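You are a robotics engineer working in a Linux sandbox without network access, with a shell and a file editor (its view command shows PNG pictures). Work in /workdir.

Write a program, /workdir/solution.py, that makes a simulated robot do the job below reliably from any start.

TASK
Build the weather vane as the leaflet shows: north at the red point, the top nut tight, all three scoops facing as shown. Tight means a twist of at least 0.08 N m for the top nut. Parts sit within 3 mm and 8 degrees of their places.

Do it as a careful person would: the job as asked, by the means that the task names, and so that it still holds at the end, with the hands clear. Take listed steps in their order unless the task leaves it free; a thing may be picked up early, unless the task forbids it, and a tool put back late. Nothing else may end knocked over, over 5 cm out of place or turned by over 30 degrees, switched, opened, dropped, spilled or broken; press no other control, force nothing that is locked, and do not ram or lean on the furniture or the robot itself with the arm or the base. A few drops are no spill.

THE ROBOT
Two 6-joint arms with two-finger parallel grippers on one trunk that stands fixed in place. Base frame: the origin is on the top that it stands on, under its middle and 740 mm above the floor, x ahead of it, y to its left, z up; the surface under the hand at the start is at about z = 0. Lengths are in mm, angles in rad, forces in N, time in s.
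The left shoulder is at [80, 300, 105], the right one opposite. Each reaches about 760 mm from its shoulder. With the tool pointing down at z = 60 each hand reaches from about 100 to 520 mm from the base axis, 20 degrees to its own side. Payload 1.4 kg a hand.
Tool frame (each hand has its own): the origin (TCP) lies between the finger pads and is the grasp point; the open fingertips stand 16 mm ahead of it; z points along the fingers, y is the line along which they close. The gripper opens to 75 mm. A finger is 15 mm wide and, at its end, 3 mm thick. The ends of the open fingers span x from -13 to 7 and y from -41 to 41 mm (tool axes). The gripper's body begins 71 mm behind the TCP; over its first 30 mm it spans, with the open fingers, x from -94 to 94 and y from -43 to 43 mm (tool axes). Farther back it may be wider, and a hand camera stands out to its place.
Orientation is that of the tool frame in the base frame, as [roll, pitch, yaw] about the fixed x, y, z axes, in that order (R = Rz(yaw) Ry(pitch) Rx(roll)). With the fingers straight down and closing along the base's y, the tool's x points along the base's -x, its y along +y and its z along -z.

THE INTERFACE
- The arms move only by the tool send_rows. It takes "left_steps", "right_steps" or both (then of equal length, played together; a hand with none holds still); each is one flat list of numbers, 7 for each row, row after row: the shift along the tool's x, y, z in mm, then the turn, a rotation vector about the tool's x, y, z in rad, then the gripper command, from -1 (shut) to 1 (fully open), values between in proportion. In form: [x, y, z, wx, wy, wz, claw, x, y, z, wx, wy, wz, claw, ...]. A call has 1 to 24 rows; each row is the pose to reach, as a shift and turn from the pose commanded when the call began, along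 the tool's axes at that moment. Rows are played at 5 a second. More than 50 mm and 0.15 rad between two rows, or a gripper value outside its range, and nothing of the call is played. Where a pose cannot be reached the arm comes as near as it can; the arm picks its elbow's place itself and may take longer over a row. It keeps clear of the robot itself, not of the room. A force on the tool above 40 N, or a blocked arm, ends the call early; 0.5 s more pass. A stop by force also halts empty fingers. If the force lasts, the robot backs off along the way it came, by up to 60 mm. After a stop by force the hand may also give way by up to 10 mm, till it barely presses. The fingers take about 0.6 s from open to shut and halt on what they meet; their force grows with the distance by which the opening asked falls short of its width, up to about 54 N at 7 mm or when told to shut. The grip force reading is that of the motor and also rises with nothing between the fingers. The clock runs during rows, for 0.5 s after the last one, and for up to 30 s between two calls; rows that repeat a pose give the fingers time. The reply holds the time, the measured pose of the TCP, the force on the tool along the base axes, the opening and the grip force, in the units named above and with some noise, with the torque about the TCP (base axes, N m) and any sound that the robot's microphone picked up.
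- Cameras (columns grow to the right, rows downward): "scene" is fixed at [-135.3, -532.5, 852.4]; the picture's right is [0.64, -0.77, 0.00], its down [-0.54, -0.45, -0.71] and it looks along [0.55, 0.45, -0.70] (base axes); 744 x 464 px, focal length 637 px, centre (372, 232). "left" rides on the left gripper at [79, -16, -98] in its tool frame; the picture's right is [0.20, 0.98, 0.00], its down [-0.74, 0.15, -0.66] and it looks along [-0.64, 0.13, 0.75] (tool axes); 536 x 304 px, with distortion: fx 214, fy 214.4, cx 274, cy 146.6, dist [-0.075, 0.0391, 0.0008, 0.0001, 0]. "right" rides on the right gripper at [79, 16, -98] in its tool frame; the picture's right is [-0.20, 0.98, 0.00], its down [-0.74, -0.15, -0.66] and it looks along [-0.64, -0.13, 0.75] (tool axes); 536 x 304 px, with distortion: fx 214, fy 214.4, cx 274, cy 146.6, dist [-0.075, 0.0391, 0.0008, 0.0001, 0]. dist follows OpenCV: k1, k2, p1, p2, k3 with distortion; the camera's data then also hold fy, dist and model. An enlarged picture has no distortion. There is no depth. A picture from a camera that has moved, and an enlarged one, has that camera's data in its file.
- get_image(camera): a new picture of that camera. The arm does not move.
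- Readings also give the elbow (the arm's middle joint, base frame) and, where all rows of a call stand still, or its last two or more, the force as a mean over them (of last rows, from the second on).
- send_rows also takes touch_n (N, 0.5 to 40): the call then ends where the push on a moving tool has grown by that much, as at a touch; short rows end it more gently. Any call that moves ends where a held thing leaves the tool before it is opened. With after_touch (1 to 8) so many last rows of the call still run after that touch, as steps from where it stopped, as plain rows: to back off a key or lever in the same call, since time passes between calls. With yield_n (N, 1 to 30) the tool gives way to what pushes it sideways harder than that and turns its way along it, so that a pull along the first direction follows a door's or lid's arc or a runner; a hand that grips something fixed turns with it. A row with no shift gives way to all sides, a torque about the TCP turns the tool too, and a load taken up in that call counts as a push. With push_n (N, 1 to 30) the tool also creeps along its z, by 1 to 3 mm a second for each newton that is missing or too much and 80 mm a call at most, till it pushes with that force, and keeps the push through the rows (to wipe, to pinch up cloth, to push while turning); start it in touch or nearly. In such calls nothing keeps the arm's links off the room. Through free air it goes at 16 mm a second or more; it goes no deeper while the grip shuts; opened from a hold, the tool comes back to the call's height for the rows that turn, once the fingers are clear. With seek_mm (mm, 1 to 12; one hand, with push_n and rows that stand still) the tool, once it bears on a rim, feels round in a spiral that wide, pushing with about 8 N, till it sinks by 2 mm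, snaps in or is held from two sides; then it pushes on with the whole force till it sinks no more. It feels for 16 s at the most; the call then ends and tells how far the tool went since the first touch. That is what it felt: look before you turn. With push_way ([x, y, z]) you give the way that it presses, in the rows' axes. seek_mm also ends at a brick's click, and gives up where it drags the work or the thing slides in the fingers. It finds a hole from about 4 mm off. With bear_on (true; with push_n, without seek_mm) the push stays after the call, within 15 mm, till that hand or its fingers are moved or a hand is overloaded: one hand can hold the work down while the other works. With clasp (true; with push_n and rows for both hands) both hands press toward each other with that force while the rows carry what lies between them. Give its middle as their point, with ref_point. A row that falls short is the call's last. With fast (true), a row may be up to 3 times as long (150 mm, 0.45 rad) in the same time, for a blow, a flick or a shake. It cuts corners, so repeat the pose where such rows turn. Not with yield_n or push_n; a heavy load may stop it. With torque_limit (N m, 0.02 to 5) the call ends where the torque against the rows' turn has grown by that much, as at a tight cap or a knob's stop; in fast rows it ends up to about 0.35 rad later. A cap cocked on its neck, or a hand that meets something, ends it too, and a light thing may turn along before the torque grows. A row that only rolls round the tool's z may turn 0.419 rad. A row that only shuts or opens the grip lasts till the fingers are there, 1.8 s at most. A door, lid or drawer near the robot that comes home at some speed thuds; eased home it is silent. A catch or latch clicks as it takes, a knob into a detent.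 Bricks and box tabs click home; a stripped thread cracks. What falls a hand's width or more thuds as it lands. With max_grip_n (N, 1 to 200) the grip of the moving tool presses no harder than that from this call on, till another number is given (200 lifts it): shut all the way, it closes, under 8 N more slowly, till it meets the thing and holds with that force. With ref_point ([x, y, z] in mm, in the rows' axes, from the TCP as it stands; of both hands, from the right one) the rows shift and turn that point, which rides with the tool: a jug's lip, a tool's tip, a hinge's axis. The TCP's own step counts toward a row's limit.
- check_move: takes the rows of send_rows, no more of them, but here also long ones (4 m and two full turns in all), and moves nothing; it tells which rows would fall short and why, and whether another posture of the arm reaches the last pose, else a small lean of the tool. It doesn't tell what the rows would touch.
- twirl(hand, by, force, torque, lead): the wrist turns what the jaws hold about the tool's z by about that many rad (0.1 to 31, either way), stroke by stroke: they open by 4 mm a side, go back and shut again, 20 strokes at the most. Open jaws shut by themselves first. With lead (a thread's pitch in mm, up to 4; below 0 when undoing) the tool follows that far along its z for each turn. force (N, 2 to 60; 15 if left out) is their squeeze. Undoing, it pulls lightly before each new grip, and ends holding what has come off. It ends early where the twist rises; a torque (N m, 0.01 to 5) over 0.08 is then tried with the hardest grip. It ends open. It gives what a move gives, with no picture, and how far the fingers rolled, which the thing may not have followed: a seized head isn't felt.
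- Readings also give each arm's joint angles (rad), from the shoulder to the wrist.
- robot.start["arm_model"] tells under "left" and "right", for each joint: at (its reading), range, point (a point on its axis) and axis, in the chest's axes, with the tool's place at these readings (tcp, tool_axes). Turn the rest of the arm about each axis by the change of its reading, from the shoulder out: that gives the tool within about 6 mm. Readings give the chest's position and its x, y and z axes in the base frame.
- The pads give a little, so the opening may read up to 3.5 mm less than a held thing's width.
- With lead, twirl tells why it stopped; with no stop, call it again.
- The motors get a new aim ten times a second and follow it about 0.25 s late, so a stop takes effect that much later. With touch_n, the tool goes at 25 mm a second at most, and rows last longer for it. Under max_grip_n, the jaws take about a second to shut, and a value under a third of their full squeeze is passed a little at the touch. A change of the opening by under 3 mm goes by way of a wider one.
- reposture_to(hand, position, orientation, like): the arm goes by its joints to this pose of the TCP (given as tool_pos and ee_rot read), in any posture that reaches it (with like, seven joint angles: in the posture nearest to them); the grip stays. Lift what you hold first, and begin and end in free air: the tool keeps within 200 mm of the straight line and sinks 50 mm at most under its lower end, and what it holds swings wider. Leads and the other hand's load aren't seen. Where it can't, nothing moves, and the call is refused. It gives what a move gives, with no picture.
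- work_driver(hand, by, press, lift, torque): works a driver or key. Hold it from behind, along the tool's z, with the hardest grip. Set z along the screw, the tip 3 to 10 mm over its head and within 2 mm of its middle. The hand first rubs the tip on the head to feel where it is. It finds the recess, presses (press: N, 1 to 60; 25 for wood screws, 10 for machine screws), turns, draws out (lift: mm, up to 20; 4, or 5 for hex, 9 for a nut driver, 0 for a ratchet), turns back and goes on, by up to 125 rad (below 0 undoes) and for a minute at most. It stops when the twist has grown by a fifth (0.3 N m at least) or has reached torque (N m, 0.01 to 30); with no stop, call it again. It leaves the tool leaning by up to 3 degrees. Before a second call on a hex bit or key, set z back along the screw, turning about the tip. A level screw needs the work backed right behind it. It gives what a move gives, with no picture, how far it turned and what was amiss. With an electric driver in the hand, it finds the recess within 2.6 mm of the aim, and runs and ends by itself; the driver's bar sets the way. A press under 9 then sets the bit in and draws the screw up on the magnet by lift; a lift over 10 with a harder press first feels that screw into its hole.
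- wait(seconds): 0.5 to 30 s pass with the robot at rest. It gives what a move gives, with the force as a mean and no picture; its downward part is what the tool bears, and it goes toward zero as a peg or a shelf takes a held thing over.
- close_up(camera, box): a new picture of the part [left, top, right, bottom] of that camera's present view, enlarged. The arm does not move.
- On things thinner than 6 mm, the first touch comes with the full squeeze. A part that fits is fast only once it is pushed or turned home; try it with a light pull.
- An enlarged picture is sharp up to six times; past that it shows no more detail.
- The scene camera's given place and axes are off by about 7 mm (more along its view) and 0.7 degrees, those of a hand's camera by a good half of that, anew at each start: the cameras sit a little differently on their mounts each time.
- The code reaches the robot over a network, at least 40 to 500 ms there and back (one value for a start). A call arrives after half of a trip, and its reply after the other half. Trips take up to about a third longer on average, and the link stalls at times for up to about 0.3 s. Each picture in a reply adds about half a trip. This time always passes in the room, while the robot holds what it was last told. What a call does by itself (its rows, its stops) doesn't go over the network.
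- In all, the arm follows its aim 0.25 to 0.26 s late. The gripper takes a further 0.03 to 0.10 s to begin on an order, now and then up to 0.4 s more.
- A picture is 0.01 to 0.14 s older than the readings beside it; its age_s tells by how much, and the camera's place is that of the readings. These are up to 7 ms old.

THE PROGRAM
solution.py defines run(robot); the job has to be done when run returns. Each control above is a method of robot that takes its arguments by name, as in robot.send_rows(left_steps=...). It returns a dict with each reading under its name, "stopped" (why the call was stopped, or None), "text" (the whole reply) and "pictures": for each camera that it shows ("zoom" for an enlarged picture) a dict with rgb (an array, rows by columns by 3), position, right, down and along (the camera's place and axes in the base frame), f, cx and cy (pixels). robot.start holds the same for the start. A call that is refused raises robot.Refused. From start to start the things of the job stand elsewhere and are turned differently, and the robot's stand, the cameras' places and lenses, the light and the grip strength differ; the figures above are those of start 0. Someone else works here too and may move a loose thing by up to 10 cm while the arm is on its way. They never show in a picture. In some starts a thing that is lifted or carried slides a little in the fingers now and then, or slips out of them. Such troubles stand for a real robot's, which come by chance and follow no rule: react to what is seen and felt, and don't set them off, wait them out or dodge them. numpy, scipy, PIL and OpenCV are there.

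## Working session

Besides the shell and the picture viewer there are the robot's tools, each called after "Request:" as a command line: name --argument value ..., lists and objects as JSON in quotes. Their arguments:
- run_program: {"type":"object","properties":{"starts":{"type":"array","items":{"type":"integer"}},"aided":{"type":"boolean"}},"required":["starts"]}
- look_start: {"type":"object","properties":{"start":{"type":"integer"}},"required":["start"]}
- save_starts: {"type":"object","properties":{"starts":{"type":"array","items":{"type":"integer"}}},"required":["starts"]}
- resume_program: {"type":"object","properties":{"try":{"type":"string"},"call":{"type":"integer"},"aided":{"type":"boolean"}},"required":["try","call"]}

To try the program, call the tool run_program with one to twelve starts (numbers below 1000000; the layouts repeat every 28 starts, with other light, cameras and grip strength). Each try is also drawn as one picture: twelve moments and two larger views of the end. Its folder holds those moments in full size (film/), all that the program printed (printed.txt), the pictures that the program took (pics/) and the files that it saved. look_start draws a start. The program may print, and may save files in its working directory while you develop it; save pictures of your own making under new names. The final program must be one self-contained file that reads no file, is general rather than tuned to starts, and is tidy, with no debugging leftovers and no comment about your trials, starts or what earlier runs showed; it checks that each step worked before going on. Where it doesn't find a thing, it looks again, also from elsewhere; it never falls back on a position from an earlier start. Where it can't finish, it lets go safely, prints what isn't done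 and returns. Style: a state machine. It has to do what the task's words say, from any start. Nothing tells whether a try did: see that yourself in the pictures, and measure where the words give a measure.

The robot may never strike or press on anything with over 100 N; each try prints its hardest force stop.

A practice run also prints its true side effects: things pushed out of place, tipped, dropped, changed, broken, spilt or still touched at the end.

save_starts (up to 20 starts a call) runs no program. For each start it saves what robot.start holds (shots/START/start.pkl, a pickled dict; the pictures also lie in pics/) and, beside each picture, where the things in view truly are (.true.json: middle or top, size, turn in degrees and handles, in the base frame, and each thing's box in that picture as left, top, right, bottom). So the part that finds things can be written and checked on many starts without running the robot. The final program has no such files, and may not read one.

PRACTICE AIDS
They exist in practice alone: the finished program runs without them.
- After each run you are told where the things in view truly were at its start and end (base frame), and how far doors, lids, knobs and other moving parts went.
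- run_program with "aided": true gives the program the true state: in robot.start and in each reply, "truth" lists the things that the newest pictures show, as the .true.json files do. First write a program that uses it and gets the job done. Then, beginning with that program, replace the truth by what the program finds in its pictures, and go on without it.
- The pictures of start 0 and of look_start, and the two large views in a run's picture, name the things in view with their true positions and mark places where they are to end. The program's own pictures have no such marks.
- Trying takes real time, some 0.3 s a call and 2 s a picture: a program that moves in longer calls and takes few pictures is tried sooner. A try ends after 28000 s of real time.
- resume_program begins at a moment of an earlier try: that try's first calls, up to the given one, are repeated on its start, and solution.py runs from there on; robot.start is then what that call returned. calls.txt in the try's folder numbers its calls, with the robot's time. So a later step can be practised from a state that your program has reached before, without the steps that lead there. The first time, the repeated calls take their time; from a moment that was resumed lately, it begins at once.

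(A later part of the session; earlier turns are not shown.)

```bash
cd /workdir; cat src/a_geom.py src/b_shape.py src/c_parts.py
```

```text
"""Builds the weather vane of the leaflet with two arms.

Lengths are in mm and angles in rad. A pose is a 4 x 4 matrix.
"""
import collections
import contextlib
import copy
import functools
import itertools

import cv2
import numpy as np
from scipy.optimize import least_squares
from scipy.spatial import ConvexHull, cKDTree
from scipy.spatial.transform import Rotation

X, Y, Z = np.eye(3)
DEG = np.pi / 180


# ---------------------------------------------------------------- poses

def rot(vector):
    return cv2.Rodrigues(np.asarray(vector, float))[0]


def rotvec(matrix):
    return Rotation.from_matrix(matrix[:3, :3]).as_rotvec()


def pose(position=(0, 0, 0), turn=np.eye(3)):
    out = np.eye(4)
    out[:3, :3] = turn
    out[:3, 3] = position
    return out


def inv(T):
    return pose(-T[:3, :3].T @ T[:3, 3], T[:3, :3].T)


def apply(T, points):
    return np.asarray(points, float) @ T[:3, :3].T + T[:3, 3]


def unit(v):
    v = np.asarray(v, float)
    return v / np.maximum(np.linalg.norm(v, axis=-1, keepdims=True), 1e-9)


def norm(v):
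    return float(np.linalg.norm(v))


def wrap(angle, period=2 * np.pi):
    return (angle + period / 2) % period - period / 2


def azimuth(v):
    return float(np.arctan2(v[1], v[0]))


def angle_between(a, b):
    return float(np.arctan2(norm(np.cross(a, b)), np.dot(a, b)))


def swing(a, b):
    """The shortest rotation that takes direction a to direction b."""
    axis = np.cross(a, b)
    if norm(axis) < 1e-9:
        axis = np.cross(a, X if abs(a[0]) < 0.9 else Y)
    return rot(unit(axis) * angle_between(a, b))


def shifted(T, shift):
    return pose(T[:3, 3] + shift, T[:3, :3])


def nudged(T, step):
    """T shifted by step[:3] and turned about its own origin by step[3:], along the outer axes."""
    return pose(T[:3, 3] + step[:3], rot(step[3:]) @ T[:3, :3])


def difference(T, origin):
    """The step that nudges origin onto T."""
    return np.r_[T[:3, 3] - origin[:3, 3], rotvec(T[:3, :3] @ origin[:3, :3].T)]


def turned_about(T, point, vector):
    R = rot(vector)
    return pose(point + R @ (T[:3, 3] - point), R @ T[:3, :3])


def upright(position, yaw=0.0):
    return pose(position, rot(Z * yaw))


def spin(yaw):
    return upright((0, 0, 0), yaw)


def stiffness(shift, turn):
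    """Information matrix of a pose that is known to within these spreads."""
    return np.diag(1 / np.r_[np.ones(3) * shift, np.ones(3) * turn] ** 2)


# ---------------------------------------------------------------- shapes

def box(x, y, z):
    """Corners of a box; a number stands for a width about zero, a pair for two ends."""
    spans = [s if np.ndim(s) else (-s / 2, s / 2) for s in (x, y, z)]
    return np.array(list(itertools.product(*spans)), float)


def ring(radius, z, count=32):
    a = np.arange(count) * 2 * np.pi / count
    return np.c_[radius * np.cos(a), radius * np.sin(a), np.full(count, z)]


def lathe(profile, count=32):
    return np.vstack([ring(r, z, count) for r, z in profile])


def frame(width, depth, z, centre=(0, 0)):
    corners = np.array([[-1, -1], [1, -1], [1, 1], [-1, 1]]) * [width / 2, depth / 2] + centre
    return np.c_[corners, np.full(4, z)]


def grid(length, width, count=5):
    spots = itertools.product(np.linspace(-0.5, 0.5, count), repeat=2)
    return np.array([(x * length, y * width, 0) for x, y in spots])


def spun(points, angle):
    return points @ rot(Z * angle).T


def thinned(points, grain):
    return points[np.unique(np.round(points / grain), axis=0, return_index=True)[1]]


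class Block:
    """Convex solids, each given by its corners, of which only the room that they take matters."""

    def __init__(self, *solids):
        hulls = [ConvexHull(corners) for corners in solids]
        self.planes = [np.unique(hull.equations.round(6), axis=0) for hull in hulls]
        self.corners = [hull.points[hull.vertices] for hull in hulls]
        self.balls = [(c.mean(0), np.linalg.norm(c - c.mean(0), axis=1).max()) for c in self.corners]
        low, high = np.vstack(self.corners).min(0), np.vstack(self.corners).max(0)
        self.middle, self.half = (low + high) / 2, (high - low) / 2

    def gap(self, points, within):
        return np.min([(points @ planes[:, :3].T + planes[:, 3]).max(-1) for planes in self.planes], 0)

    def hides(self, eye, points, margin=0.0):
        """Which points lie behind the solids, grown by margin, as seen from eye."""
        hidden = np.zeros(len(points), bool)
        rays = points - eye
        length = np.linalg.norm(rays, axis=1)
        rays = rays / length[:, None]
        for planes, (centre, radius) in zip(self.planes, self.balls):
            near = ~hidden & (np.sum((centre - eye) ** 2) - (rays @ (centre - eye)) ** 2 < (radius + margin + 1) ** 2)
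            if near.any():
                slope = rays[near] @ planes[:, :3].T
                slope[np.abs(slope) < 1e-9] = 1e-9
                at = (margin - planes[:, 3] - planes[:, :3] @ eye) / slope
                enter = np.where(slope < 0, at, 0).max(1)
                leave = np.where(slope > 0, at, np.inf).min(1)
                hidden[near] = (enter < leave) & (enter < length[near])
        return hidden


class Shape(Block):
    """A rigid thing made of convex solids and of closed lines drawn on them.

    solids: (corners, tone); lines: (corners, normal, tone). A line runs anticlockwise about
    its normal, and its tone is that of the area that it encloses.
    """

    def __init__(self, solids, lines=(), spacing=1.5, crease=50 * DEG):
        super().__init__(*(corners for corners, _ in solids))
        rows = []

        def sample(a, b, n1, n2, outward, sharp, tone):
            count = max(1, round(norm(b - a) / spacing))
            for t in (np.arange(count) + 0.5) / count:
                rows.append(np.r_[a + t * (b - a), (b - a) / count, n1, n2, outward, sharp, TONES.index(tone)])

        for corners, tone in solids:
            hull = ConvexHull(corners)
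            normals = hull.equations[:, :3]
            for i, k in zip(*np.nonzero(hull.neighbors > np.arange(len(normals))[:, None])):
                n1, n2 = normals[i], normals[hull.neighbors[i, k]]
                if n1 @ n2 < 0.99999:
                    a, b = corners[np.delete(hull.simplices[i], k)]
                    sample(a, b, n1, n2, unit(n1 + n2), n1 @ n2 < np.cos(crease), tone)
        for corners, normal, tone in lines:
            for a, b in zip(corners, np.roll(corners, -1, 0)):
                sample(a, b, normal, normal, unit(np.cross(b - a, normal)), 2, tone)
        rows = np.array(rows)
        self.points, self.along, self.n1, self.n2, self.outward = np.split(rows[:, :15], 5, 1)
        self.sharp, self.tone = rows[:, 15].astype(int), rows[:, 16].astype(int)

    def outline(self, eye):
        """Indices of the edge samples that face eye, and which of them part two tones."""
        rays = eye - self.points
        f1, f2 = np.sum(rays * self.n1, 1), np.sum(rays * self.n2, 1)
        rim = (f1 > 0) != (f2 > 0)
        square = np.minimum(f1, f2) > 0.12 * np.linalg.norm(rays, axis=1)
        index = np.nonzero(rim | (square & (self.sharp > 0)))[0]
        return index, (rim | (self.sharp == 2))[index]

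    def skin(self):
        """Points all over the surface, about 2 mm apart."""
        patches = []
        for corners in self.corners:
            for a, b, c in corners[ConvexHull(corners).simplices]:
                count = int(max(norm(b - a), norm(c - a), norm(c - b)) / 1.5) + 1
                u, v = np.array(np.triu_indices(count + 1)) / count
                patches.append(a + np.outer(u, b - a) + np.outer(1 - v, c - a))
        return thinned(np.vstack(patches), 2)

    def core(self):
        """Points well inside the solids."""
        return np.vstack([c.mean(0) + share * (c - c.mean(0)) for c in self.corners for share in (0.6, 0.8)])

    def tree(self):
        return cKDTree(self.skin)

    def filling(self):
        """Balls (x, y, z, radius) that stand for the shape when it is carried."""
        points = thinned(self.skin, 7)
        return np.c_[points, np.ones(len(points))]

    def gap(self, points, within):
        """Distance of points from the shape; where it is over within, a smaller one may be given."""
        gap = np.linalg.norm(np.maximum(np.abs(points - self.middle) - self.half, 0), axis=-1)
        near = gap < within
        if near.any():
            gap[near] = self.tree.query(points[near], eps=0.05)[0]
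        return gap


# How a tone stands out from what lies round it, as weights of log red, green and blue.
CONTRAST = {
    'any': (0, 0, 0),
    'dark': (-0.33, -0.33, -0.33),
    'light': (0.33, 0.33, 0.33),
    'orange': (0.5, 0, -0.5),
    'red': (0.6, -0.6, 0),
    'blue': (-0.6, 0, 0.6),
    'green': (-0.7, 0.7, 0),
    'yellow': (0.2, 0.3, -0.5),
    'wood': (0.9, 0, -0.9),
}
TONES = list(CONTRAST)
CONTRASTS = np.array(list(CONTRAST.values()), np.float32)


# ---------------------------------------------------------------- the kit

BOARD_TOP = 11.0
DISC_TOP, SOCKET_TOP, SOCKET_RING, SHOULDER, MAST_TOP = 17.0, 28.6, 62.0, 147.0, 158.0
WHEEL_RING, WHEEL_SOCKET_FLOOR, WHEEL_SOCKET_TOP = 66.0, 4.0, 18.0
STEM_BACK, STEM_END = -7.0, -38.0
RACK_X, RACK_FLOOR, RACK_TOP = 145.0, 4.0, 16.0


def base_shape():
    """The compass base; its origin lies on the board and its x points north."""
    solids = [(lathe([(78, 0), (80, 2), (80, DISC_TOP - 2), (79.4, DISC_TOP - 0.6), (78, DISC_TOP)], 96), 'any'),
              (lathe([(4, DISC_TOP), (4, SHOULDER - 1), (3.2, SHOULDER)], 20), 'any'),
              (lathe([(2.9, SHOULDER), (2.9, MAST_TOP - 1), (2, MAST_TOP)], 20), 'any')]
    lines, star = [], []
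    for turn in np.arange(4) * np.pi / 2:
        socket = box((SOCKET_RING - 6.75, SOCKET_RING + 6.75), 23.4, (DISC_TOP, SOCKET_TOP))
        solids.append((spun(socket, turn), 'dark'))
        lines.append((spun(frame(5.4, 14.4, SOCKET_TOP, (SOCKET_RING, 0)), turn), Z, 'any'))
        star.append(spun(np.array([[51.3, 0, DISC_TOP], [11.8, 11.8, DISC_TOP]]), turn))
    return Shape(solids, lines + [(np.vstack(star), Z, 'dark')], 2.5)


def sign_shape(tone):
    """A sign faces along x; its origin is the foot of its tab."""
    plate = np.vstack([box(5, 32.6, (12.7, 45.3)), box(3.6, 34, (12.7, 45.3)), box(3.6, 32.6, (12, 46))])
    return Shape([(plate, tone), (box(5, 12.2, (0, 12.5)), tone)])


def tube_shape(radius, height, tone, solids=(), lines=()):
    bores = [(ring(4.3, height), Z, 'dark'), (ring(4.3, 0)[::-1], -Z, 'dark')]
    return Shape([(lathe([(radius, 0), (radius, height)]), tone), *solids], [*bores, *lines])


def arrow_shape():
    def section(x, width, height):
        return box((x, x), width, (20.5 - height / 2, 20.5 + height / 2))

    shaft = np.vstack([section(-46, 4.5, 7.5), section(64, 4.5, 7.5)])
    head = np.vstack([section(63.2, 8.5, 25), section(90, 7.5, 0.5)])
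    tail = np.vstack([section(-45, 3, 6.5), section(-60.7, 3, 34), section(-88.3, 3, 34)])
    return tube_shape(9.5, 45, 'dark', [(part, 'dark') for part in (shaft, head, tail)])


def wheel_shape():
    solids, lines = [], []
    for turn in np.arange(3) * 2 * np.pi / 3:
        solids.append((spun(box((11, WHEEL_RING - 7), 8, (0.5, 7.5)), turn), 'any'))
        solids.append((spun(box((WHEEL_RING - 7.4, WHEEL_RING + 7.4), 14.8, (0, WHEEL_SOCKET_TOP)), turn), 'any'))
        lines.append((spun(frame(7.4, 7.4, WHEEL_SOCKET_TOP, (WHEEL_RING, 0)), turn), Z, 'dark'))
    return tube_shape(12, 20, 'any', solids, lines)


def nut_shape():
    body = lathe([(7, 0), (13, 3.5), (13, 17.3), (11.4, 19.1), (5.9, 22)])
    return Shape([(body, 'any')], [(ring(5.9, 22), Z, 'any'), (ring(3, 0)[::-1], -Z, 'any')], 1)


class Scoop(Shape):
    """A scoop opens along x and has its stem below; its origin is the middle of its rim."""

    def __init__(self):
        forward_turn = rot(Y * np.pi / 2).T
        cup = lathe([(20 * np.cos(a), -20 * np.sin(a)) for a in np.linspace(0, 1.45, 9)], 40) @ forward_turn
        stem = box((STEM_BACK - 3.2, STEM_BACK + 3.2), 6.4, (STEM_END, -17))
        rings = [(ring(radius, depth, 40) @ forward_turn, X, 'any') for radius, depth in ((18.5, 0), (7.2, -16.9))]
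        super().__init__([(cup, 'orange'), (stem, 'orange')], rings, 1.0)

    def hides(self, eye, points, margin=0.0):
        """The inside of the cup is in sight through its mouth."""
        mouth = eye + (points - eye) * eye[0] / np.maximum(eye[0] - points[:, :1], 1e-6)
        inside = (eye[0] > 0) & (np.linalg.norm(points, axis=1) < 19.2) & (np.linalg.norm(mouth, axis=1) < 18)
        return super().hides(eye, points, margin) & ~inside


BASE = base_shape()
SIGNS = ('south', 'north', 'west', 'east')
ORDER = (*SIGNS, 'sleeve', 'arrow', 'wheel', 'nut', 'scoop', 'scoop', 'scoop')
SHAPES = {'south': sign_shape('blue'), 'north': sign_shape('red'), 'west': sign_shape('green'),
          'east': sign_shape('yellow'), 'sleeve': tube_shape(9, 65, 'any'), 'arrow': arrow_shape(),
          'wheel': wheel_shape(), 'nut': nut_shape(), 'scoop': Scoop()}
```

```bash
cd /workdir; cat src/m_states.py
```

```text
# ---------------------------------------------------------------- the job

class Builder:
    """The job as a state machine: each state is a method that returns the next one.

    calibrate, survey; then for each part: choose, locate, prepare, (turn), take, carry, (hand_over or put_down), fit,
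    check; for the nut also tighten. Whatever goes wrong in a state counts as a setback and leads to recover.
    """

    MOST_STATES, MOST_SECONDS, MOST_SETBACKS, MOST_SETBACKS_A_PART = 600, 3300, 44, 15

    def __init__(self, robot):
        self.link = Link(robot)
        self.room = Room([Arm(self.link, 'left'), Arm(self.link, 'right')])
        self.calibrated = self.tight = self.relaying = False
        self.thing = self.plan = self.failed = self.unreviewed = None
        self.fit_tries = self.wheel_turns = self.handovers = 0
        self.setbacks, self.relays = collections.Counter(), collections.Counter()

    @property
    def holder(self):
        return next((arm for arm in self.room.arms if arm.held), None)

    @property
    def hopeless(self):
        return (self.setbacks[self.thing] > self.MOST_SETBACKS_A_PART or self.setbacks.total() > self.MOST_SETBACKS
                or self.link.readings['clock'] > self.MOST_SECONDS)

    def run(self, state):
        for _ in range(self.MOST_STATES):
            try:
                checkpoint(self, state)
                state = state()
            except Exception as trouble:
                note('' if isinstance(trouble, Setback) else traceback.format_exc())
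                self.count(trouble)
                self.failed, state = state, self.recover
            if not state or self.hopeless:
                break
        self.finish()

    def count(self, setback):
        print(f'Setback: {setback}.')
        self.setbacks[self.thing] += 1

    def calibrate(self):
        """Finds the base, and learns by it how the arms differ from their readings."""
        if self.room.base is None:
            find_base(self.room)
        for arm in self.room.arms:
            learn_arm(self.room, arm)
            self.room.park(arm)
        self.calibrated = True
        return self.survey

    def survey(self):
        survey(self.room, self.room.things, False)
        return self.choose

    def choose(self):
        """Takes up the next step of the leaflet; after the last, all that could come off is looked at once more."""
        room = self.room
        if room.part('nut').fitted and not self.tight:
            self.thing = room.part('nut')
            return self.tighten
        todo = [thing for thing in room.things if not thing.fitted]
        if todo:
            alike = [thing for thing in todo if thing.kind == todo[0].kind]
            self.thing = min(alike, key=lambda t: (self.setbacks[t] // 3, t is not self.thing, t.pose is None))
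            self.unreviewed, self.wheel_turns = None, 0
            if landmark(room, self.thing).kind == 'wheel':
                find_wheel(room)
            return self.locate
        if self.unreviewed is None:
            self.unreviewed = [thing for thing in room.things[::-1] if thing.kind in (*SIGNS, 'nut', 'scoop')]
        if not self.unreviewed:
            return None
        self.thing = self.unreviewed[0]
        return self.check

    def locate(self):
        """Looks at the part from close by, and searches for it if it is not where it was; at last on the vane."""
        room, thing = self.room, self.thing
        for fallen in (None, thing.last is not None, True):
            if fallen is not None:
                survey(room, [thing], fallen, thing.last)
            if thing.pose is not None and inspect(room, thing):
                return self.prepare
        if thing.last is not None:
            thing.pose, thing.fitted = seat_near(room, thing, pose(thing.last)), True
        raise Setback(f'the {thing.kind} is not found')

    def prepare(self):
        """Chooses a hand and a grip that take the part to its place: at once, or by a spot or the other hand."""
        room, thing, best = self.room, self.thing, (np.inf, None, None)
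        room.bound_leaflet()
        goal = goal_of(room, thing, None if thing.fitted else 0.6 + 1.5 * self.wheel_turns)
        either_end = thing.kind == 'sleeve' and thing.pose[2, 2] < 0.9
        starts = [thing.pose, thing.pose @ SLEEVE_FLIP] if either_end else [thing.pose]
        ways = (Planner.plan, 0), (plan_relay, 2 + 2 * self.relays[thing]), (plan_handover, 3)
        for daring, (way, extra) in itertools.product((False, True), ways):
            extra += 8 * daring
            for start in starts if best[0] > extra + 2 else []:
                plan = way(Planner(room, thing, daring), start, goal)
                if plan and plan.cost + extra < best[0]:
                    best = plan.cost + extra, plan, way
        if best[1] is None:
            thing.pose = thing.pose if thing.fitted else None
            raise Setback(f'no grip is found for the {thing.kind}')
        self.plan, self.relaying, thing.pose = best[1], best[2] is plan_relay, best[1].start
        note('plan', thing.kind, self.plan.arm.name, 'cost %.1f lean %.0f' % (best[0], angle_between(self.plan.grip[:3, 2], -Z) / DEG), 'turn', round(self.plan.turn / DEG, 1), best[2].__name__)
        return self.turn if self.plan.turn else self.take

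    def turn(self):
        """Brings a free socket of the wheel round to where the hand can serve it."""
        self.wheel_turns += 1
        if self.wheel_turns > 4:
            raise Setback('the wheel does not come round')
        turn_wheel(self.room, self.plan.turn)
        find_wheel(self.room)
        return self.prepare

    def take(self):
        """Picks the part up. Should it have to be taken again, another grip is favoured."""
        room, thing, plan = self.room, self.thing, self.plan
        thing.tries.append((plan.arm.side, thing.pose @ plan.grip, 2))
        try:
            line_up(room, thing, plan)
        except Refusal:
            thing.tries.append((*thing.tries[-1][:2], 10))
            note('refused')
            if len(thing.tries) > 30:
                raise
            return self.prepare
        grasp(room, thing, plan)
        self.fit_tries = self.handovers = 0
        lift(room, plan.arm)
        return self.carry

    def carry(self):
        """Sees how the part lies in the hand and takes it to above its place, if it can go there so."""
        room, thing, arm = self.room, self.thing, self.holder
        seen = any(fit_held(room, arm, [arm.look(apply(arm.tool @ arm.grip, np.vstack(thing.shape.corners)), border)])
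                   for border in (20, 45))
        if self.relaying or self.fit_tries > (8 if thing.kind in SIGNS else 5) or not seen:
            return self.put_down
        planner, goal = Planner(room, thing), goal_of(room, thing)
        plan = planner.plan_held(arm, goal)
        if (plan is None or plan.cost > 4) and self.handovers < 2:
            passing = Handover(planner, arm, goal).plan(inv(arm.grip), arm.reading('grip_width') + 1.5)
            if passing and (plan is None or passing.cost + 2 < plan.cost):
                self.plan = passing
                return self.hand_over
        if plan is None:
            return self.put_down
        self.plan = plan
        self.go_above()
        return self.fit

    def go_above(self):
        arm, plan = self.plan.arm, self.plan
        q = arm.joints(raised_by(plan.seat @ inv(arm.grip), (plan.rise, plan.rise / 2, 0)))
        self.room.make_way(arm, q, arm.load())
        self.room.travel(arm, q[0])

    def hand_over(self):
        """Holds the part out, and takes it with the other hand by a grip that suits its place."""
        room, thing, plan, giver = self.room, self.thing, self.plan, self.holder
        self.handovers += 1
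        room.send_away(plan.arm)
        room.travel(giver, giver.joints(plan.start @ inv(giver.grip)))
        fit_held(room, giver, [giver.look(apply(plan.start, np.vstack(thing.shape.corners)), 20)])
        thing.info = stiffness(2.5, 2 * DEG)
        approach(room, plan.arm, thing.pose @ plan.grip, plan.width + plan.spare)
        seen = look_at(room, plan.arm, thing)
        if seen is not None and norm(apply(seen, thing.shape.middle) - thing.centre) < 8:
            thing.pose = seen
        grasp(room, thing, plan)
        let_go(giver)
        giver.glide(backed_by(giver.aimed, [35])[0], 8)
        room.park(giver)
        return self.carry

    def put_down(self):
        """Lays the held part on a free spot, to take it anew."""
        room, thing, arm, planned = self.room, self.thing, self.holder, self.relaying
        planner, places = Planner(room, thing), resting_places(room, thing)
        if planned:
            places = Goal([self.plan.seat, *places.poses], places.rise, np.r_[-5, places.costs])
        plan = planner.plan_held(arm, places) or planner.plan_held(arm, any_way_down(arm, places))
        if plan is None:
            raise Setback(f'the {thing.kind} cannot be laid down')
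        self.plan, self.relaying = plan, True
        self.go_above()
        lay_down(arm, plan.seat)
        let_go(arm)
        thing.pose = plan.seat
        thing.last = thing.centre
        self.relays[thing] += 1
        withdraw(room, arm)
        if not planned or self.relays[thing] > 3:
            raise Setback(f'the {thing.kind} had to be laid down again')
        return self.locate

    def fit(self):
        """Lines the part up with its place by the cameras of both hands, and sets it there by feel."""
        room, thing, arm = self.room, self.thing, self.holder
        attempt, self.fit_tries = self.fit_tries, self.fit_tries + 1
        target, plug = landmark(room, thing), plug_of(thing.kind, attempt)
        top, foot = (plug.depth, plug.foot) if plug else (MAST_TOP - STACK[thing.kind], np.eye(4))
        place, seat = inv(target.pose) @ self.plan.seat, self.plan.seat
        mouth = shifted(seat @ foot, top * Z)
        postures = arm.joints(raised_by(seat @ inv(arm.grip), (self.plan.rise, top / 2, 0)))
        lookers = side_view(room, arm, postures, apply(mouth, box(16, 16, (-12, 25))))
        points = apply(mouth, box(24, 24, (-50, 40)) if thing.kind in STACK else box(44, 44, (-16, 50)))
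        for height in (top + 6, None):
            measure(room, arm, lookers, target, points)
            seat = target.pose @ place
            if height:
                arm.glide(shifted(seat, height * Z) @ inv(arm.grip), 4, 2)
        if plug:
            ways = tilt_ways(room, arm, seat, plug)
            home = plug_in(arm, seat, plug, ways[attempt % len(ways)]) and in_socket(room, arm, lookers[0], foot)
        elif thing.kind == 'nut':
            home, seat = start_nut(room, arm, seat), shifted(seat, NUT_TRAVEL * Z)
        else:
            home = thread_on(arm, seat, top)
        if not home:
            raise Setback(f'the {thing.kind} does not go in')
        let_go(arm)
        thing.pose, thing.fitted = seat, True
        withdraw(room, arm)
        return self.check

    def check(self):
        """Looks whether the part sits at its place; one that does not is taken up again, or the nut turned on."""
        room, thing, astray = self.room, self.thing, []
        if thing.kind != 'nut':
            thing.pose = seat_near(room, thing, thing.pose)
        for attempt in range(5):
            arm = room.arms[attempt] if attempt < 2 else visit_fitted(room, thing, attempt)
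            found = sight_fitted(room, arm, thing) if arm else None
            if found:
                step = difference(found.pose, thing.pose)
                straight = norm(step[3:5]) < 6 * DEG and (thing.kind in STACK or abs(step[5]) < 7 * DEG)
                if straight and norm(step[:3]) < 2.6:
                    self.unreviewed = self.unreviewed and self.unreviewed[1:]
                    return self.choose
                astray.append(found)
        self.tight &= thing.kind != 'nut'
        if len(astray) < 2:
            thing.last, thing.pose, thing.fitted = thing.centre, None, False
            raise Setback(f'the {thing.kind} is not seen at its place')
        thing.note(max(astray, key=lambda f: f.score))
        self.count(f'the {thing.kind} does not sit right')
        return self.choose if thing.kind == 'nut' else self.prepare

    def tighten(self):
        tighten_nut(self.room)
        self.tight = True
        return self.check

    def recover(self):
        """Frees the hands after a setback, and goes on from what is still held."""
        room, thing, holder = self.room, self.thing, self.holder
        if holder:
            holder.set_jaws(0, 6)
        if holder and holder.empty:
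            thing.last, thing.fitted, holder.held, holder = holder.tool[:3, 3], self.failed == self.fit, None, None
            thing.pose = self.plan.seat if thing.fitted else None
        for arm in room.arms:
            if arm is not holder and room.base is not None:
                if arm.opening == 0 and not arm.empty:
                    let_go(arm)
                if room.clearance(arm, arm.q[None], arm.load(), room.obstacles(arm))[0] < 8:
                    withdraw(room, arm)
        if holder and self.failed != self.recover:
            lift(room, holder)
        at_vane = self.failed in (self.fit, self.check, self.tighten)
        if self.failed == self.locate or at_vane and self.setbacks[thing] % 2 == 0:
            follow_base(room, room.other(holder))
        if self.failed == self.fit and landmark(room, thing).kind == 'wheel':
            find_wheel(room)
        if holder or thing and thing.fitted:
            return self.carry if holder else self.check
        return self.choose if self.calibrated else self.calibrate

    def finish(self):
        """Leaves the hands empty and clear, and tells what is not done."""
        room = self.room
        if self.holder and not self.holder.empty:
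                self.put_down()
        for arm in room.arms:
                if arm.held:
                    room.park(arm)
                    lower(room, arm)
                if arm.opening == 0:
                    let_go(arm)
                    withdraw(room, arm)
                room.park(arm)
        undone = [thing.kind for thing in room.things if not thing.fitted] + ['tightening the nut'] * (not self.tight)
        print(f'Not done: {", ".join(undone)}.' if undone else 'The weather vane is built.')


def run(robot):
    builder = Builder(robot)
    builder.run(builder.calibrate)
```

```bash
cd /workdir; cat src/k_work.py
```

```text
# ---------------------------------------------------------------- where the parts go

SIGN_TURNS = {'north': 0, 'west': 1, 'south': 2, 'east': 3}
STACK = {'sleeve': DISC_TOP, 'arrow': DISC_TOP + 65, 'wheel': DISC_TOP + 110, 'nut': SHOULDER + 1}
SLEEVE_FLIP = pose(65 * Z, rot(X * np.pi))
SCOOP_FLIP = upright(2 * STEM_BACK * X, np.pi)
SCOOP_SEATS = [spin(k * 2 * np.pi / 3) @ upright((WHEEL_RING, -STEM_BACK, WHEEL_SOCKET_FLOOR - STEM_END), np.pi / 2)
               for k in range(3)]


def goal_of(room, thing, turning=None):
    """Where a part is to go; a scoop may count on a turn of the wheel at the cost turning."""
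    base, kind = room.base.pose, thing.kind
    if kind in SIGNS:
        seat = base @ spin(SIGN_TURNS[kind] * np.pi / 2) @ pose((SOCKET_RING, 0, DISC_TOP))
        return Goal([seat, seat @ spin(np.pi)], 24)
    if kind in STACK:
        seats = [base @ upright(STACK[kind] * Z, yaw * DEG) for yaw in range(0, 360, 10)]
        return Goal(seats, MAST_TOP - STACK[kind] + 12)
    seats = [room.part('wheel').pose @ seat for seat in SCOOP_SEATS]
    seats = [seat for seat in seats if all(norm(seat[:3, 3] - t.pose[:3, 3]) > 30 or t is thing for t in room.rotor())]
    turns = np.zeros(1) if turning is None else np.arange(-180, 180, 10) * DEG
    poses = [room.about_mast(turn) @ seat for seat in seats for turn in turns]
    turns = np.tile(turns, len(seats))
    costs = (turns != 0) * (turning or 0) + 0.15 * np.abs(turns)
    return Goal(poses, WHEEL_SOCKET_TOP - WHEEL_SOCKET_FLOOR + 14, costs, turns)


def seat_near(room, thing, T):
    """Of the places that a part may have on the vane, the one nearest to a pose."""
    return min(goal_of(room, thing).poses, key=lambda seat: norm((seat - T)[:3] * [20, 20, 20, 1]))


def resting_places(room, thing, count=7):
    """Poses in which a part lies still, on the spots with the most room round them."""
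    shape, radius = thing.shape, norm(thing.shape.half)
    obstacles = room.obstacles(but=[thing, room.board])

    def apart(points):
        return np.min([t.shape.gap(apply(inv(t.pose), points), 200) for t in obstacles], 0)

    def lies_free(T, level):
        points = apply(T, shape.filling[:, :3])
        return room.floor(points).max() <= level and apart(points).min() > 8

    spots = np.array([(x, y, 0.0) for x in range(180, 500, 20) for y in range(-400, 401, 20)])
    spots[:, 2] = room.floor(spots)
    even = np.ptp(room.floor(spots[:, None] + ring(min(radius, 35) + 10, 0, 12)), axis=1) == 0
    gaps = apart(spots + 10 * Z)
    costs = np.maximum(1 - (gaps - radius) / 70, 0) + np.linalg.norm(spots - [300, 0, 0], axis=1) / 900
    costs[~even | (gaps < min(radius, 35) + 12)] = np.inf
    places = []
    for _ in range(count):
        i = costs.argmin()
        if np.isfinite(costs[i]):
            ways = [(laid(shape, turn, spots[i]), costs[i] + rest[4])
                    for rest in STEADY[thing.kind] for turn in turns_of(rest)]
            places += [way for way in ways if lies_free(way[0], spots[i, 2])]
            costs[np.linalg.norm(spots - spots[i], axis=1) < 90] = np.inf
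    if not places:
        raise Setback(f'no free spot to lay the {thing.kind} on')
    return Goal([T for T, _ in places], 25, [cost for _, cost in places])


def any_way_down(arm, places):
    """The same spots, for a part that is laid down with the hand turned much as it is."""
    shape = arm.held.shape
    corners = [apply(T, np.vstack(shape.corners)) for T in places.poses]
    spots = np.array([np.r_[apply(T, shape.middle)[:2], c[:, 2].min()] for T, c in zip(places.poses, corners)])
    turns = [leaning((0, 0, 0), heading * DEG, lean * DEG)[:3, :3] @ arm.grip[:3, :3]
             for heading in range(-90, 91, 30) for lean in (0, 25, 50)]
    return Goal([laid(shape, turn, spot) for spot in thinned(spots, 20) for turn in turns], places.rise)


def plan_relay(planner, start, goal):
    """A plan that lays a part down so that a second grip can take it to its goal."""
    room = planner.room
    places = resting_places(room, planner.thing)
    onward = np.full(len(places.poses), np.inf)
    for arm in room.arms:
        ends = planner.costs + planner.reach(arm, planner.grips, goal).min(1)
        grips, ends = planner.grips[np.isfinite(ends)], ends[np.isfinite(ends)]
        for i, T in enumerate(places.poses if len(grips) else []):
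            tools = T @ grips
            lowest = (tools[:, 2, :3] @ BODY_BALLS[:, :3].T - BODY_BALLS[:, 3]).min(1) + tools[:, 2, 3]
            high = lowest > room.floor(T[:3, 3]) + 3
            onward[i] = min(onward[i], np.min((ends + strain(planner.taking(arm, tools)))[high], initial=np.inf))
    places.costs += onward
    for _ in range(5):
        plan = planner.plan(start, places)
        if plan is None or planner.plan(plan.seat, goal, 200):
            return plan
        places.costs[[norm(difference(T, plan.seat) / [1, 1, 1, 0.02, 0.02, 0.02]) < 40 for T in places.poses]] = np.inf
    return None


# ---------------------------------------------------------------- close looks

def play_of(room, thing):
    """By how much a thing may tip: the wheel sits loosely on the mast, and gives way to the weight of a scoop."""
    return (1.7 if thing.kind == 'wheel' and len(room.rotor()) > 1 else 0.15) * DEG


def landmark(room, thing):
    """What the place of a part is measured against."""
    return room.part('wheel') if thing.kind in ('nut', 'scoop') else room.base


def anchor(room, view, target):
    """Corrects the pose of a view by the edges of a thing whose place is known. Returns whether it shows them."""
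    room.screen(view, [target])
    starts = [target.pose] + [start.pose for start in slide(target.shape, [target.pose], view, 7, 1, 0.8)]
    loose, play = target.kind == 'wheel', play_of(room, target)
    prior = stiffness(1.4, np.array([play, play, (0.4 if loose else 0.15) * DEG]))
    found = best_fit(target.shape, starts, [view], prior, None, 6 * loose, 0.62, (3, 2, 1.2, 0.8))
    show('anchor', view, [(target.shape, found.pose)], found, target.pose)
    if found.score > 0.3:
        view.pose = target.pose @ inv(found.pose) @ view.pose
    return found.score > 0.3


def look_at(room, arm, thing):
    """Where a loose part is, by a look from the hand that is about to take it; None if it is gone."""
    view = room.screen(arm.look(thing.corners, 16), [thing])
    starts = [thing.pose] + [start.pose for start in slide(thing.shape, [thing.pose], view, 10, 1, 0.7)]
    found = best_fit(thing.shape, starts, [view], thing.info, tries=12)
    show('look ' + thing.kind, view, [(thing.shape, found.pose)], found, thing.pose)
    there = found.score > 0.28 and colour_share(view, thing.kind, found.pose) > 0.5
    mistaken = thing.kind == 'scoop' and (stem_seen(view, found.pose) < -0.2 or rim_missed(view, found.pose) > 0.45)
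    return found.pose if there and not mistaken else None


def fit_held(room, arm, views):
    """Finds how the held part lies between the pads. Returns whether the views show it."""
    if arm.empty:
        raise Setback(f'the {arm.held.kind} has slipped out')
    thing, tool = arm.held, arm.tool
    thing.pose, axes = tool @ arm.grip, np.kron(np.eye(2), tool[:3, :3])
    views = [room.screen(view, [thing]) for view in views]
    rock, good = (4 * DEG, 0.5) if thing.kind == 'scoop' else (0.7 * DEG, 0.62)
    spins = thing.kind in ('arrow', 'wheel')

    def prior(shift, turn):
        spread = np.linalg.inv(axes @ stiffness([shift, 1.0, shift], [rock, turn, rock]) @ axes.T)
        spread[3:, 3:] += spins * (3 * DEG) ** 2 * np.outer(thing.pose[:3, 2], thing.pose[:3, 2])
        return np.linalg.inv(spread)

    def colour(T):
        inside = np.mean([colour_share(view, thing.kind, T) for view in views]) if thing.kind in SIGNS else 0
        return inside - np.mean([overflow(view, thing.kind, T) for view in views])

    def refine(starts, info, origin, tries):
        return best_fit(thing.shape, starts, views, info, origin, tries, good + 0.08, (3, 2, 1.2, 0.8), colour)

    def seek(T):
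        starts = [shifted(T, depth * unit(thing.centre - views[-1].eye)) for depth in (0, -3.5, 3.5, -7, 7)]
        found = refine(starts, prior(2, 3 * DEG), None, 16)
        if found.score > good:
            return found
        wide, slips = prior(7, 15 * DEG), itertools.product((-7, 0, 7), (-7, 0, 7), range(-30, 31, 10))
        slips = [pose((x, 0, z + 6), rot(Y * pitch * DEG)) @ pose(-6 * Z) for x, z, pitch in slips]
        rough = [fit(thing.shape, tool @ slip @ inv(tool) @ T, views, wide, (4, 2), 70, T) for slip in slips]
        slid = refine([f.pose for f in sorted(rough, key=lambda f: -f.score)[:4]], wide, T, 10)
        return slid if slid.score + colour(slid.pose) > found.score + colour(found.pose) + 0.05 else found

    def stem_lacks(T):
        return thing.kind == 'scoop' and sum(stem_seen(view, T) for view in views) < -0.15

    found = seek(thing.pose)
    if thing.kind == 'scoop' and len(views) > 1 and found.score < 0.36:
        flipped = seek(thing.pose @ SCOOP_FLIP)
        found = flipped if flipped.score > max(found.score + 0.08, 0.36) else found
    if stem_lacks(found.pose) or spins and found.score < 0.5:
        spun = seek(best_spin(thing.kind, found.pose, views))
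        found = found if spins and found.score > spun.score else spun
    for view in views:
        show('held ' + thing.kind, view, [(thing.shape, found.pose)], found, thing.pose)
    coloured = max(colour_share(view, thing.kind, found.pose) for view in views) >= 0.4
    if found.score < 0.22 or not coloured or stem_lacks(found.pose):
        return False
    arm.grip, thing.pose = inv(tool) @ found.pose, found.pose
    return True


def read_wheel(room, views, span=60):
    """Finds how far the wheel has turned, within span degrees or whole thirds of a turn. Returns whether it is seen."""
    wheel, rotor = room.part('wheel'), room.rotor()
    views = [room.screen(view, rotor) for view in views]
    starts = [wheel.pose @ spin(yaw * DEG) for yaw in range(-span, span + 1, 3)]
    starts = [wheel.pose] + [start.pose for start in slide(wheel.shape, starts, views[0], 4, 3, 0.8)]
    play = play_of(room, wheel)
    prior = stiffness(1.5 if len(views) == 1 else 0.6, np.array([play, play, 4 * DEG]))
    fits = [fit(wheel.shape, start, views, prior, (3, 2, 1.2), anchor=pose(wheel.pose[:3, 3], start[:3, :3]))
            for start in starts]
    found = max(fits, key=lambda f: f.score - 0.08 * abs(difference(f.pose, wheel.pose)[5]) / (span * DEG))
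    for view in views:
        show('wheel', view, [(wheel.shape, found.pose)], found, wheel.pose)
    if found.score < 0.33:
        return False

    def match(turn):
        places = [room.about_mast(turn) @ thing.pose for thing in rotor if thing is not wheel]
        return sum(colour_share(views[0], 'scoop', T) for T in places) - 0.1 * abs(turn)

    turn = difference(found.pose, wheel.pose)[5]
    turn_rotor(room, max((turn + third * 2 * np.pi / 3 for third in ((-1, 0, 1) if span == 60 else (0,))), key=match))
    return True


def turn_rotor(room, turn):
    for thing in room.rotor():
        thing.pose = room.about_mast(turn) @ thing.pose


def find_wheel(room):
    """Looks at the wheel on the mast from above, to see how it is turned."""
    wheel = room.part('wheel')
    points = apply(wheel.pose, np.vstack([ring(74, 18, 12), ring(40, 8, 6)]))
    for attempt in range(4):
        eyes, _, elevation, distance = room.around(points.mean(0), (190, 330), (25 * DEG, 75 * DEG))
        costs = distance / 400 - elevation + attempt * room.random.uniform(0, 0.5, len(eyes))
        arm = min(room.arms if attempt % 2 else room.arms[::-1], key=lambda a: a.held is not None)
        if room.visit(arm, points, eyes, costs, subject=room.rotor()) and read_wheel(room, [arm.look(points)]):
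            return
    raise Setback('the wheel is not seen on the mast')


def measure(room, arm, lookers, target, points):
    """Finds where the held part is against the target, by pictures that show both."""
    views = [looker.look(points) for looker in lookers]
    if target.kind == 'wheel':
        read_wheel(room, views, 6)
    if not any([anchor(room, view, target) for view in views]):
        raise Setback(f'the {target.kind} is not seen where it was')
    grip = arm.grip
    if not fit_held(room, arm, views):
        raise Setback(f'the {arm.held.kind} is not seen in the hand')
    turned = arm.held.kind not in STACK and norm(difference(arm.grip, grip)[3:]) > 22 * DEG
    if turned or arm.grip[:3, 2] @ grip[:3, 2] < 0.9:
        raise Setback(f'the {arm.held.kind} lies otherwise in the hand than was thought')


def in_socket(room, arm, looker, foot):
    """Whether the foot of the held part is down in its socket and not beside it; the wheel may have swung aside."""
    if arm.held.kind == 'scoop':
        read_wheel(room, [looker.look(room.part('wheel').corners)], 24)
    part = arm.tool @ arm.grip
    miss = ((part - seat_near(room, arm.held, part)) @ foot)[:2, 3]
    note('in socket', miss)
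    return norm(miss) < 5.5


def side_view(room, arm, postures, points):
    """Sends the second arm to where it sees the points across the first one's line of sight. Returns who can look."""
    helper, middle = room.other(arm), points.mean(0)
    own = azimuth((arm.tool_at(postures[0]) @ arm.camera())[:3, 3] - middle)
    busy = arm.body(postures, hand_balls(arm.side, arm.reading('grip_width') + 4))
    for distances in ((150, 330), (250, 480)):
        eyes, bearing, elevation, distance = room.around(middle, distances, (5 * DEG, 50 * DEG))
        costs = 1.5 * np.cos(bearing - own) ** 2 + distance / 400 + np.abs(elevation - 20 * DEG)
        if room.visit(helper, points, eyes, costs, busy, 18):
            return [helper, arm]
    return [arm]


def sight_fitted(room, arm, thing):
    """A fit of a part that has been let go at its place, by a picture from where an arm is; None if it is not seen."""
    on_top = thing.kind in ('wheel', 'nut', 'scoop')
    points = np.vstack([thing.corners, apply(thing.pose, box(50, 50, (-20, 0)))])
    if on_top:
        points = np.vstack([points, room.part('wheel').corners])
    if arm.blind(apply(inv(arm.tool @ arm.camera()), thing.corners)).mean() > 0.6:
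        return None
    view = arm.look(points)
    if on_top and not read_wheel(room, [view]):
        return None
    anchor(room, view, landmark(room, thing))
    room.screen(view, [thing])
    turns = range(-180, 180, 4) if thing.kind == 'arrow' else (0,)
    starts = [start.pose for start in slide(thing.shape, [thing.pose @ spin(turn * DEG) for turn in turns], view, 3, 1)]
    if not starts:
        return None
    seat = pose(thing.pose[:3, 3], starts[0][:3, :3])
    prior = stiffness((1, 1, 4), np.array([2, 2, 3]) * DEG)
    found = best_fit(thing.shape, [shifted(seat, h * Z) for h in (0, 4, 8, 12)], [view], prior, tries=8, good=0.6)
    if thing.kind == 'scoop' and found.score < 0.38:
        starts = [shifted(seat @ SCOOP_FLIP, h * Z) for h in (0, 6)]
        flipped = best_fit(thing.shape, starts, [view], prior, tries=4, good=0.6)
        found = flipped if flipped.score > found.score + 0.12 else found
    show('check ' + thing.kind, view, [(thing.shape, found.pose)], found, seat)
    if found.score < 0.36 or found.share < 0.25 or colour_share(view, thing.kind, found.pose) < 0.5:
        return None
    if thing.kind == 'arrow':
        thing.pose = seat
    return found


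def visit_fitted(room, thing, attempt):
    """Takes an arm to a fresh view of a part on the vane. Returns the arm, or None."""
    arms = sorted(room.arms, key=lambda a: norm(thing.centre[:2] - [60, 300 * a.side]))
    for arm in arms[::-1] if attempt % 2 else arms:
        eyes, _, elevation, distance = room.around(thing.centre, (170, 340), (12 * DEG, 55 * DEG))
        facing = np.abs(unit(eyes - thing.centre) @ thing.pose[:3, 0]) * (thing.kind in SIGNS)
        costs = distance / 300 + np.abs(elevation - 30 * DEG) - 0.6 * facing + room.random.uniform(0, 0.4, len(eyes))
        if room.visit(arm, thinned(thing.corners, 10), eyes, costs, subject=[thing]):
            return arm
    return None
```

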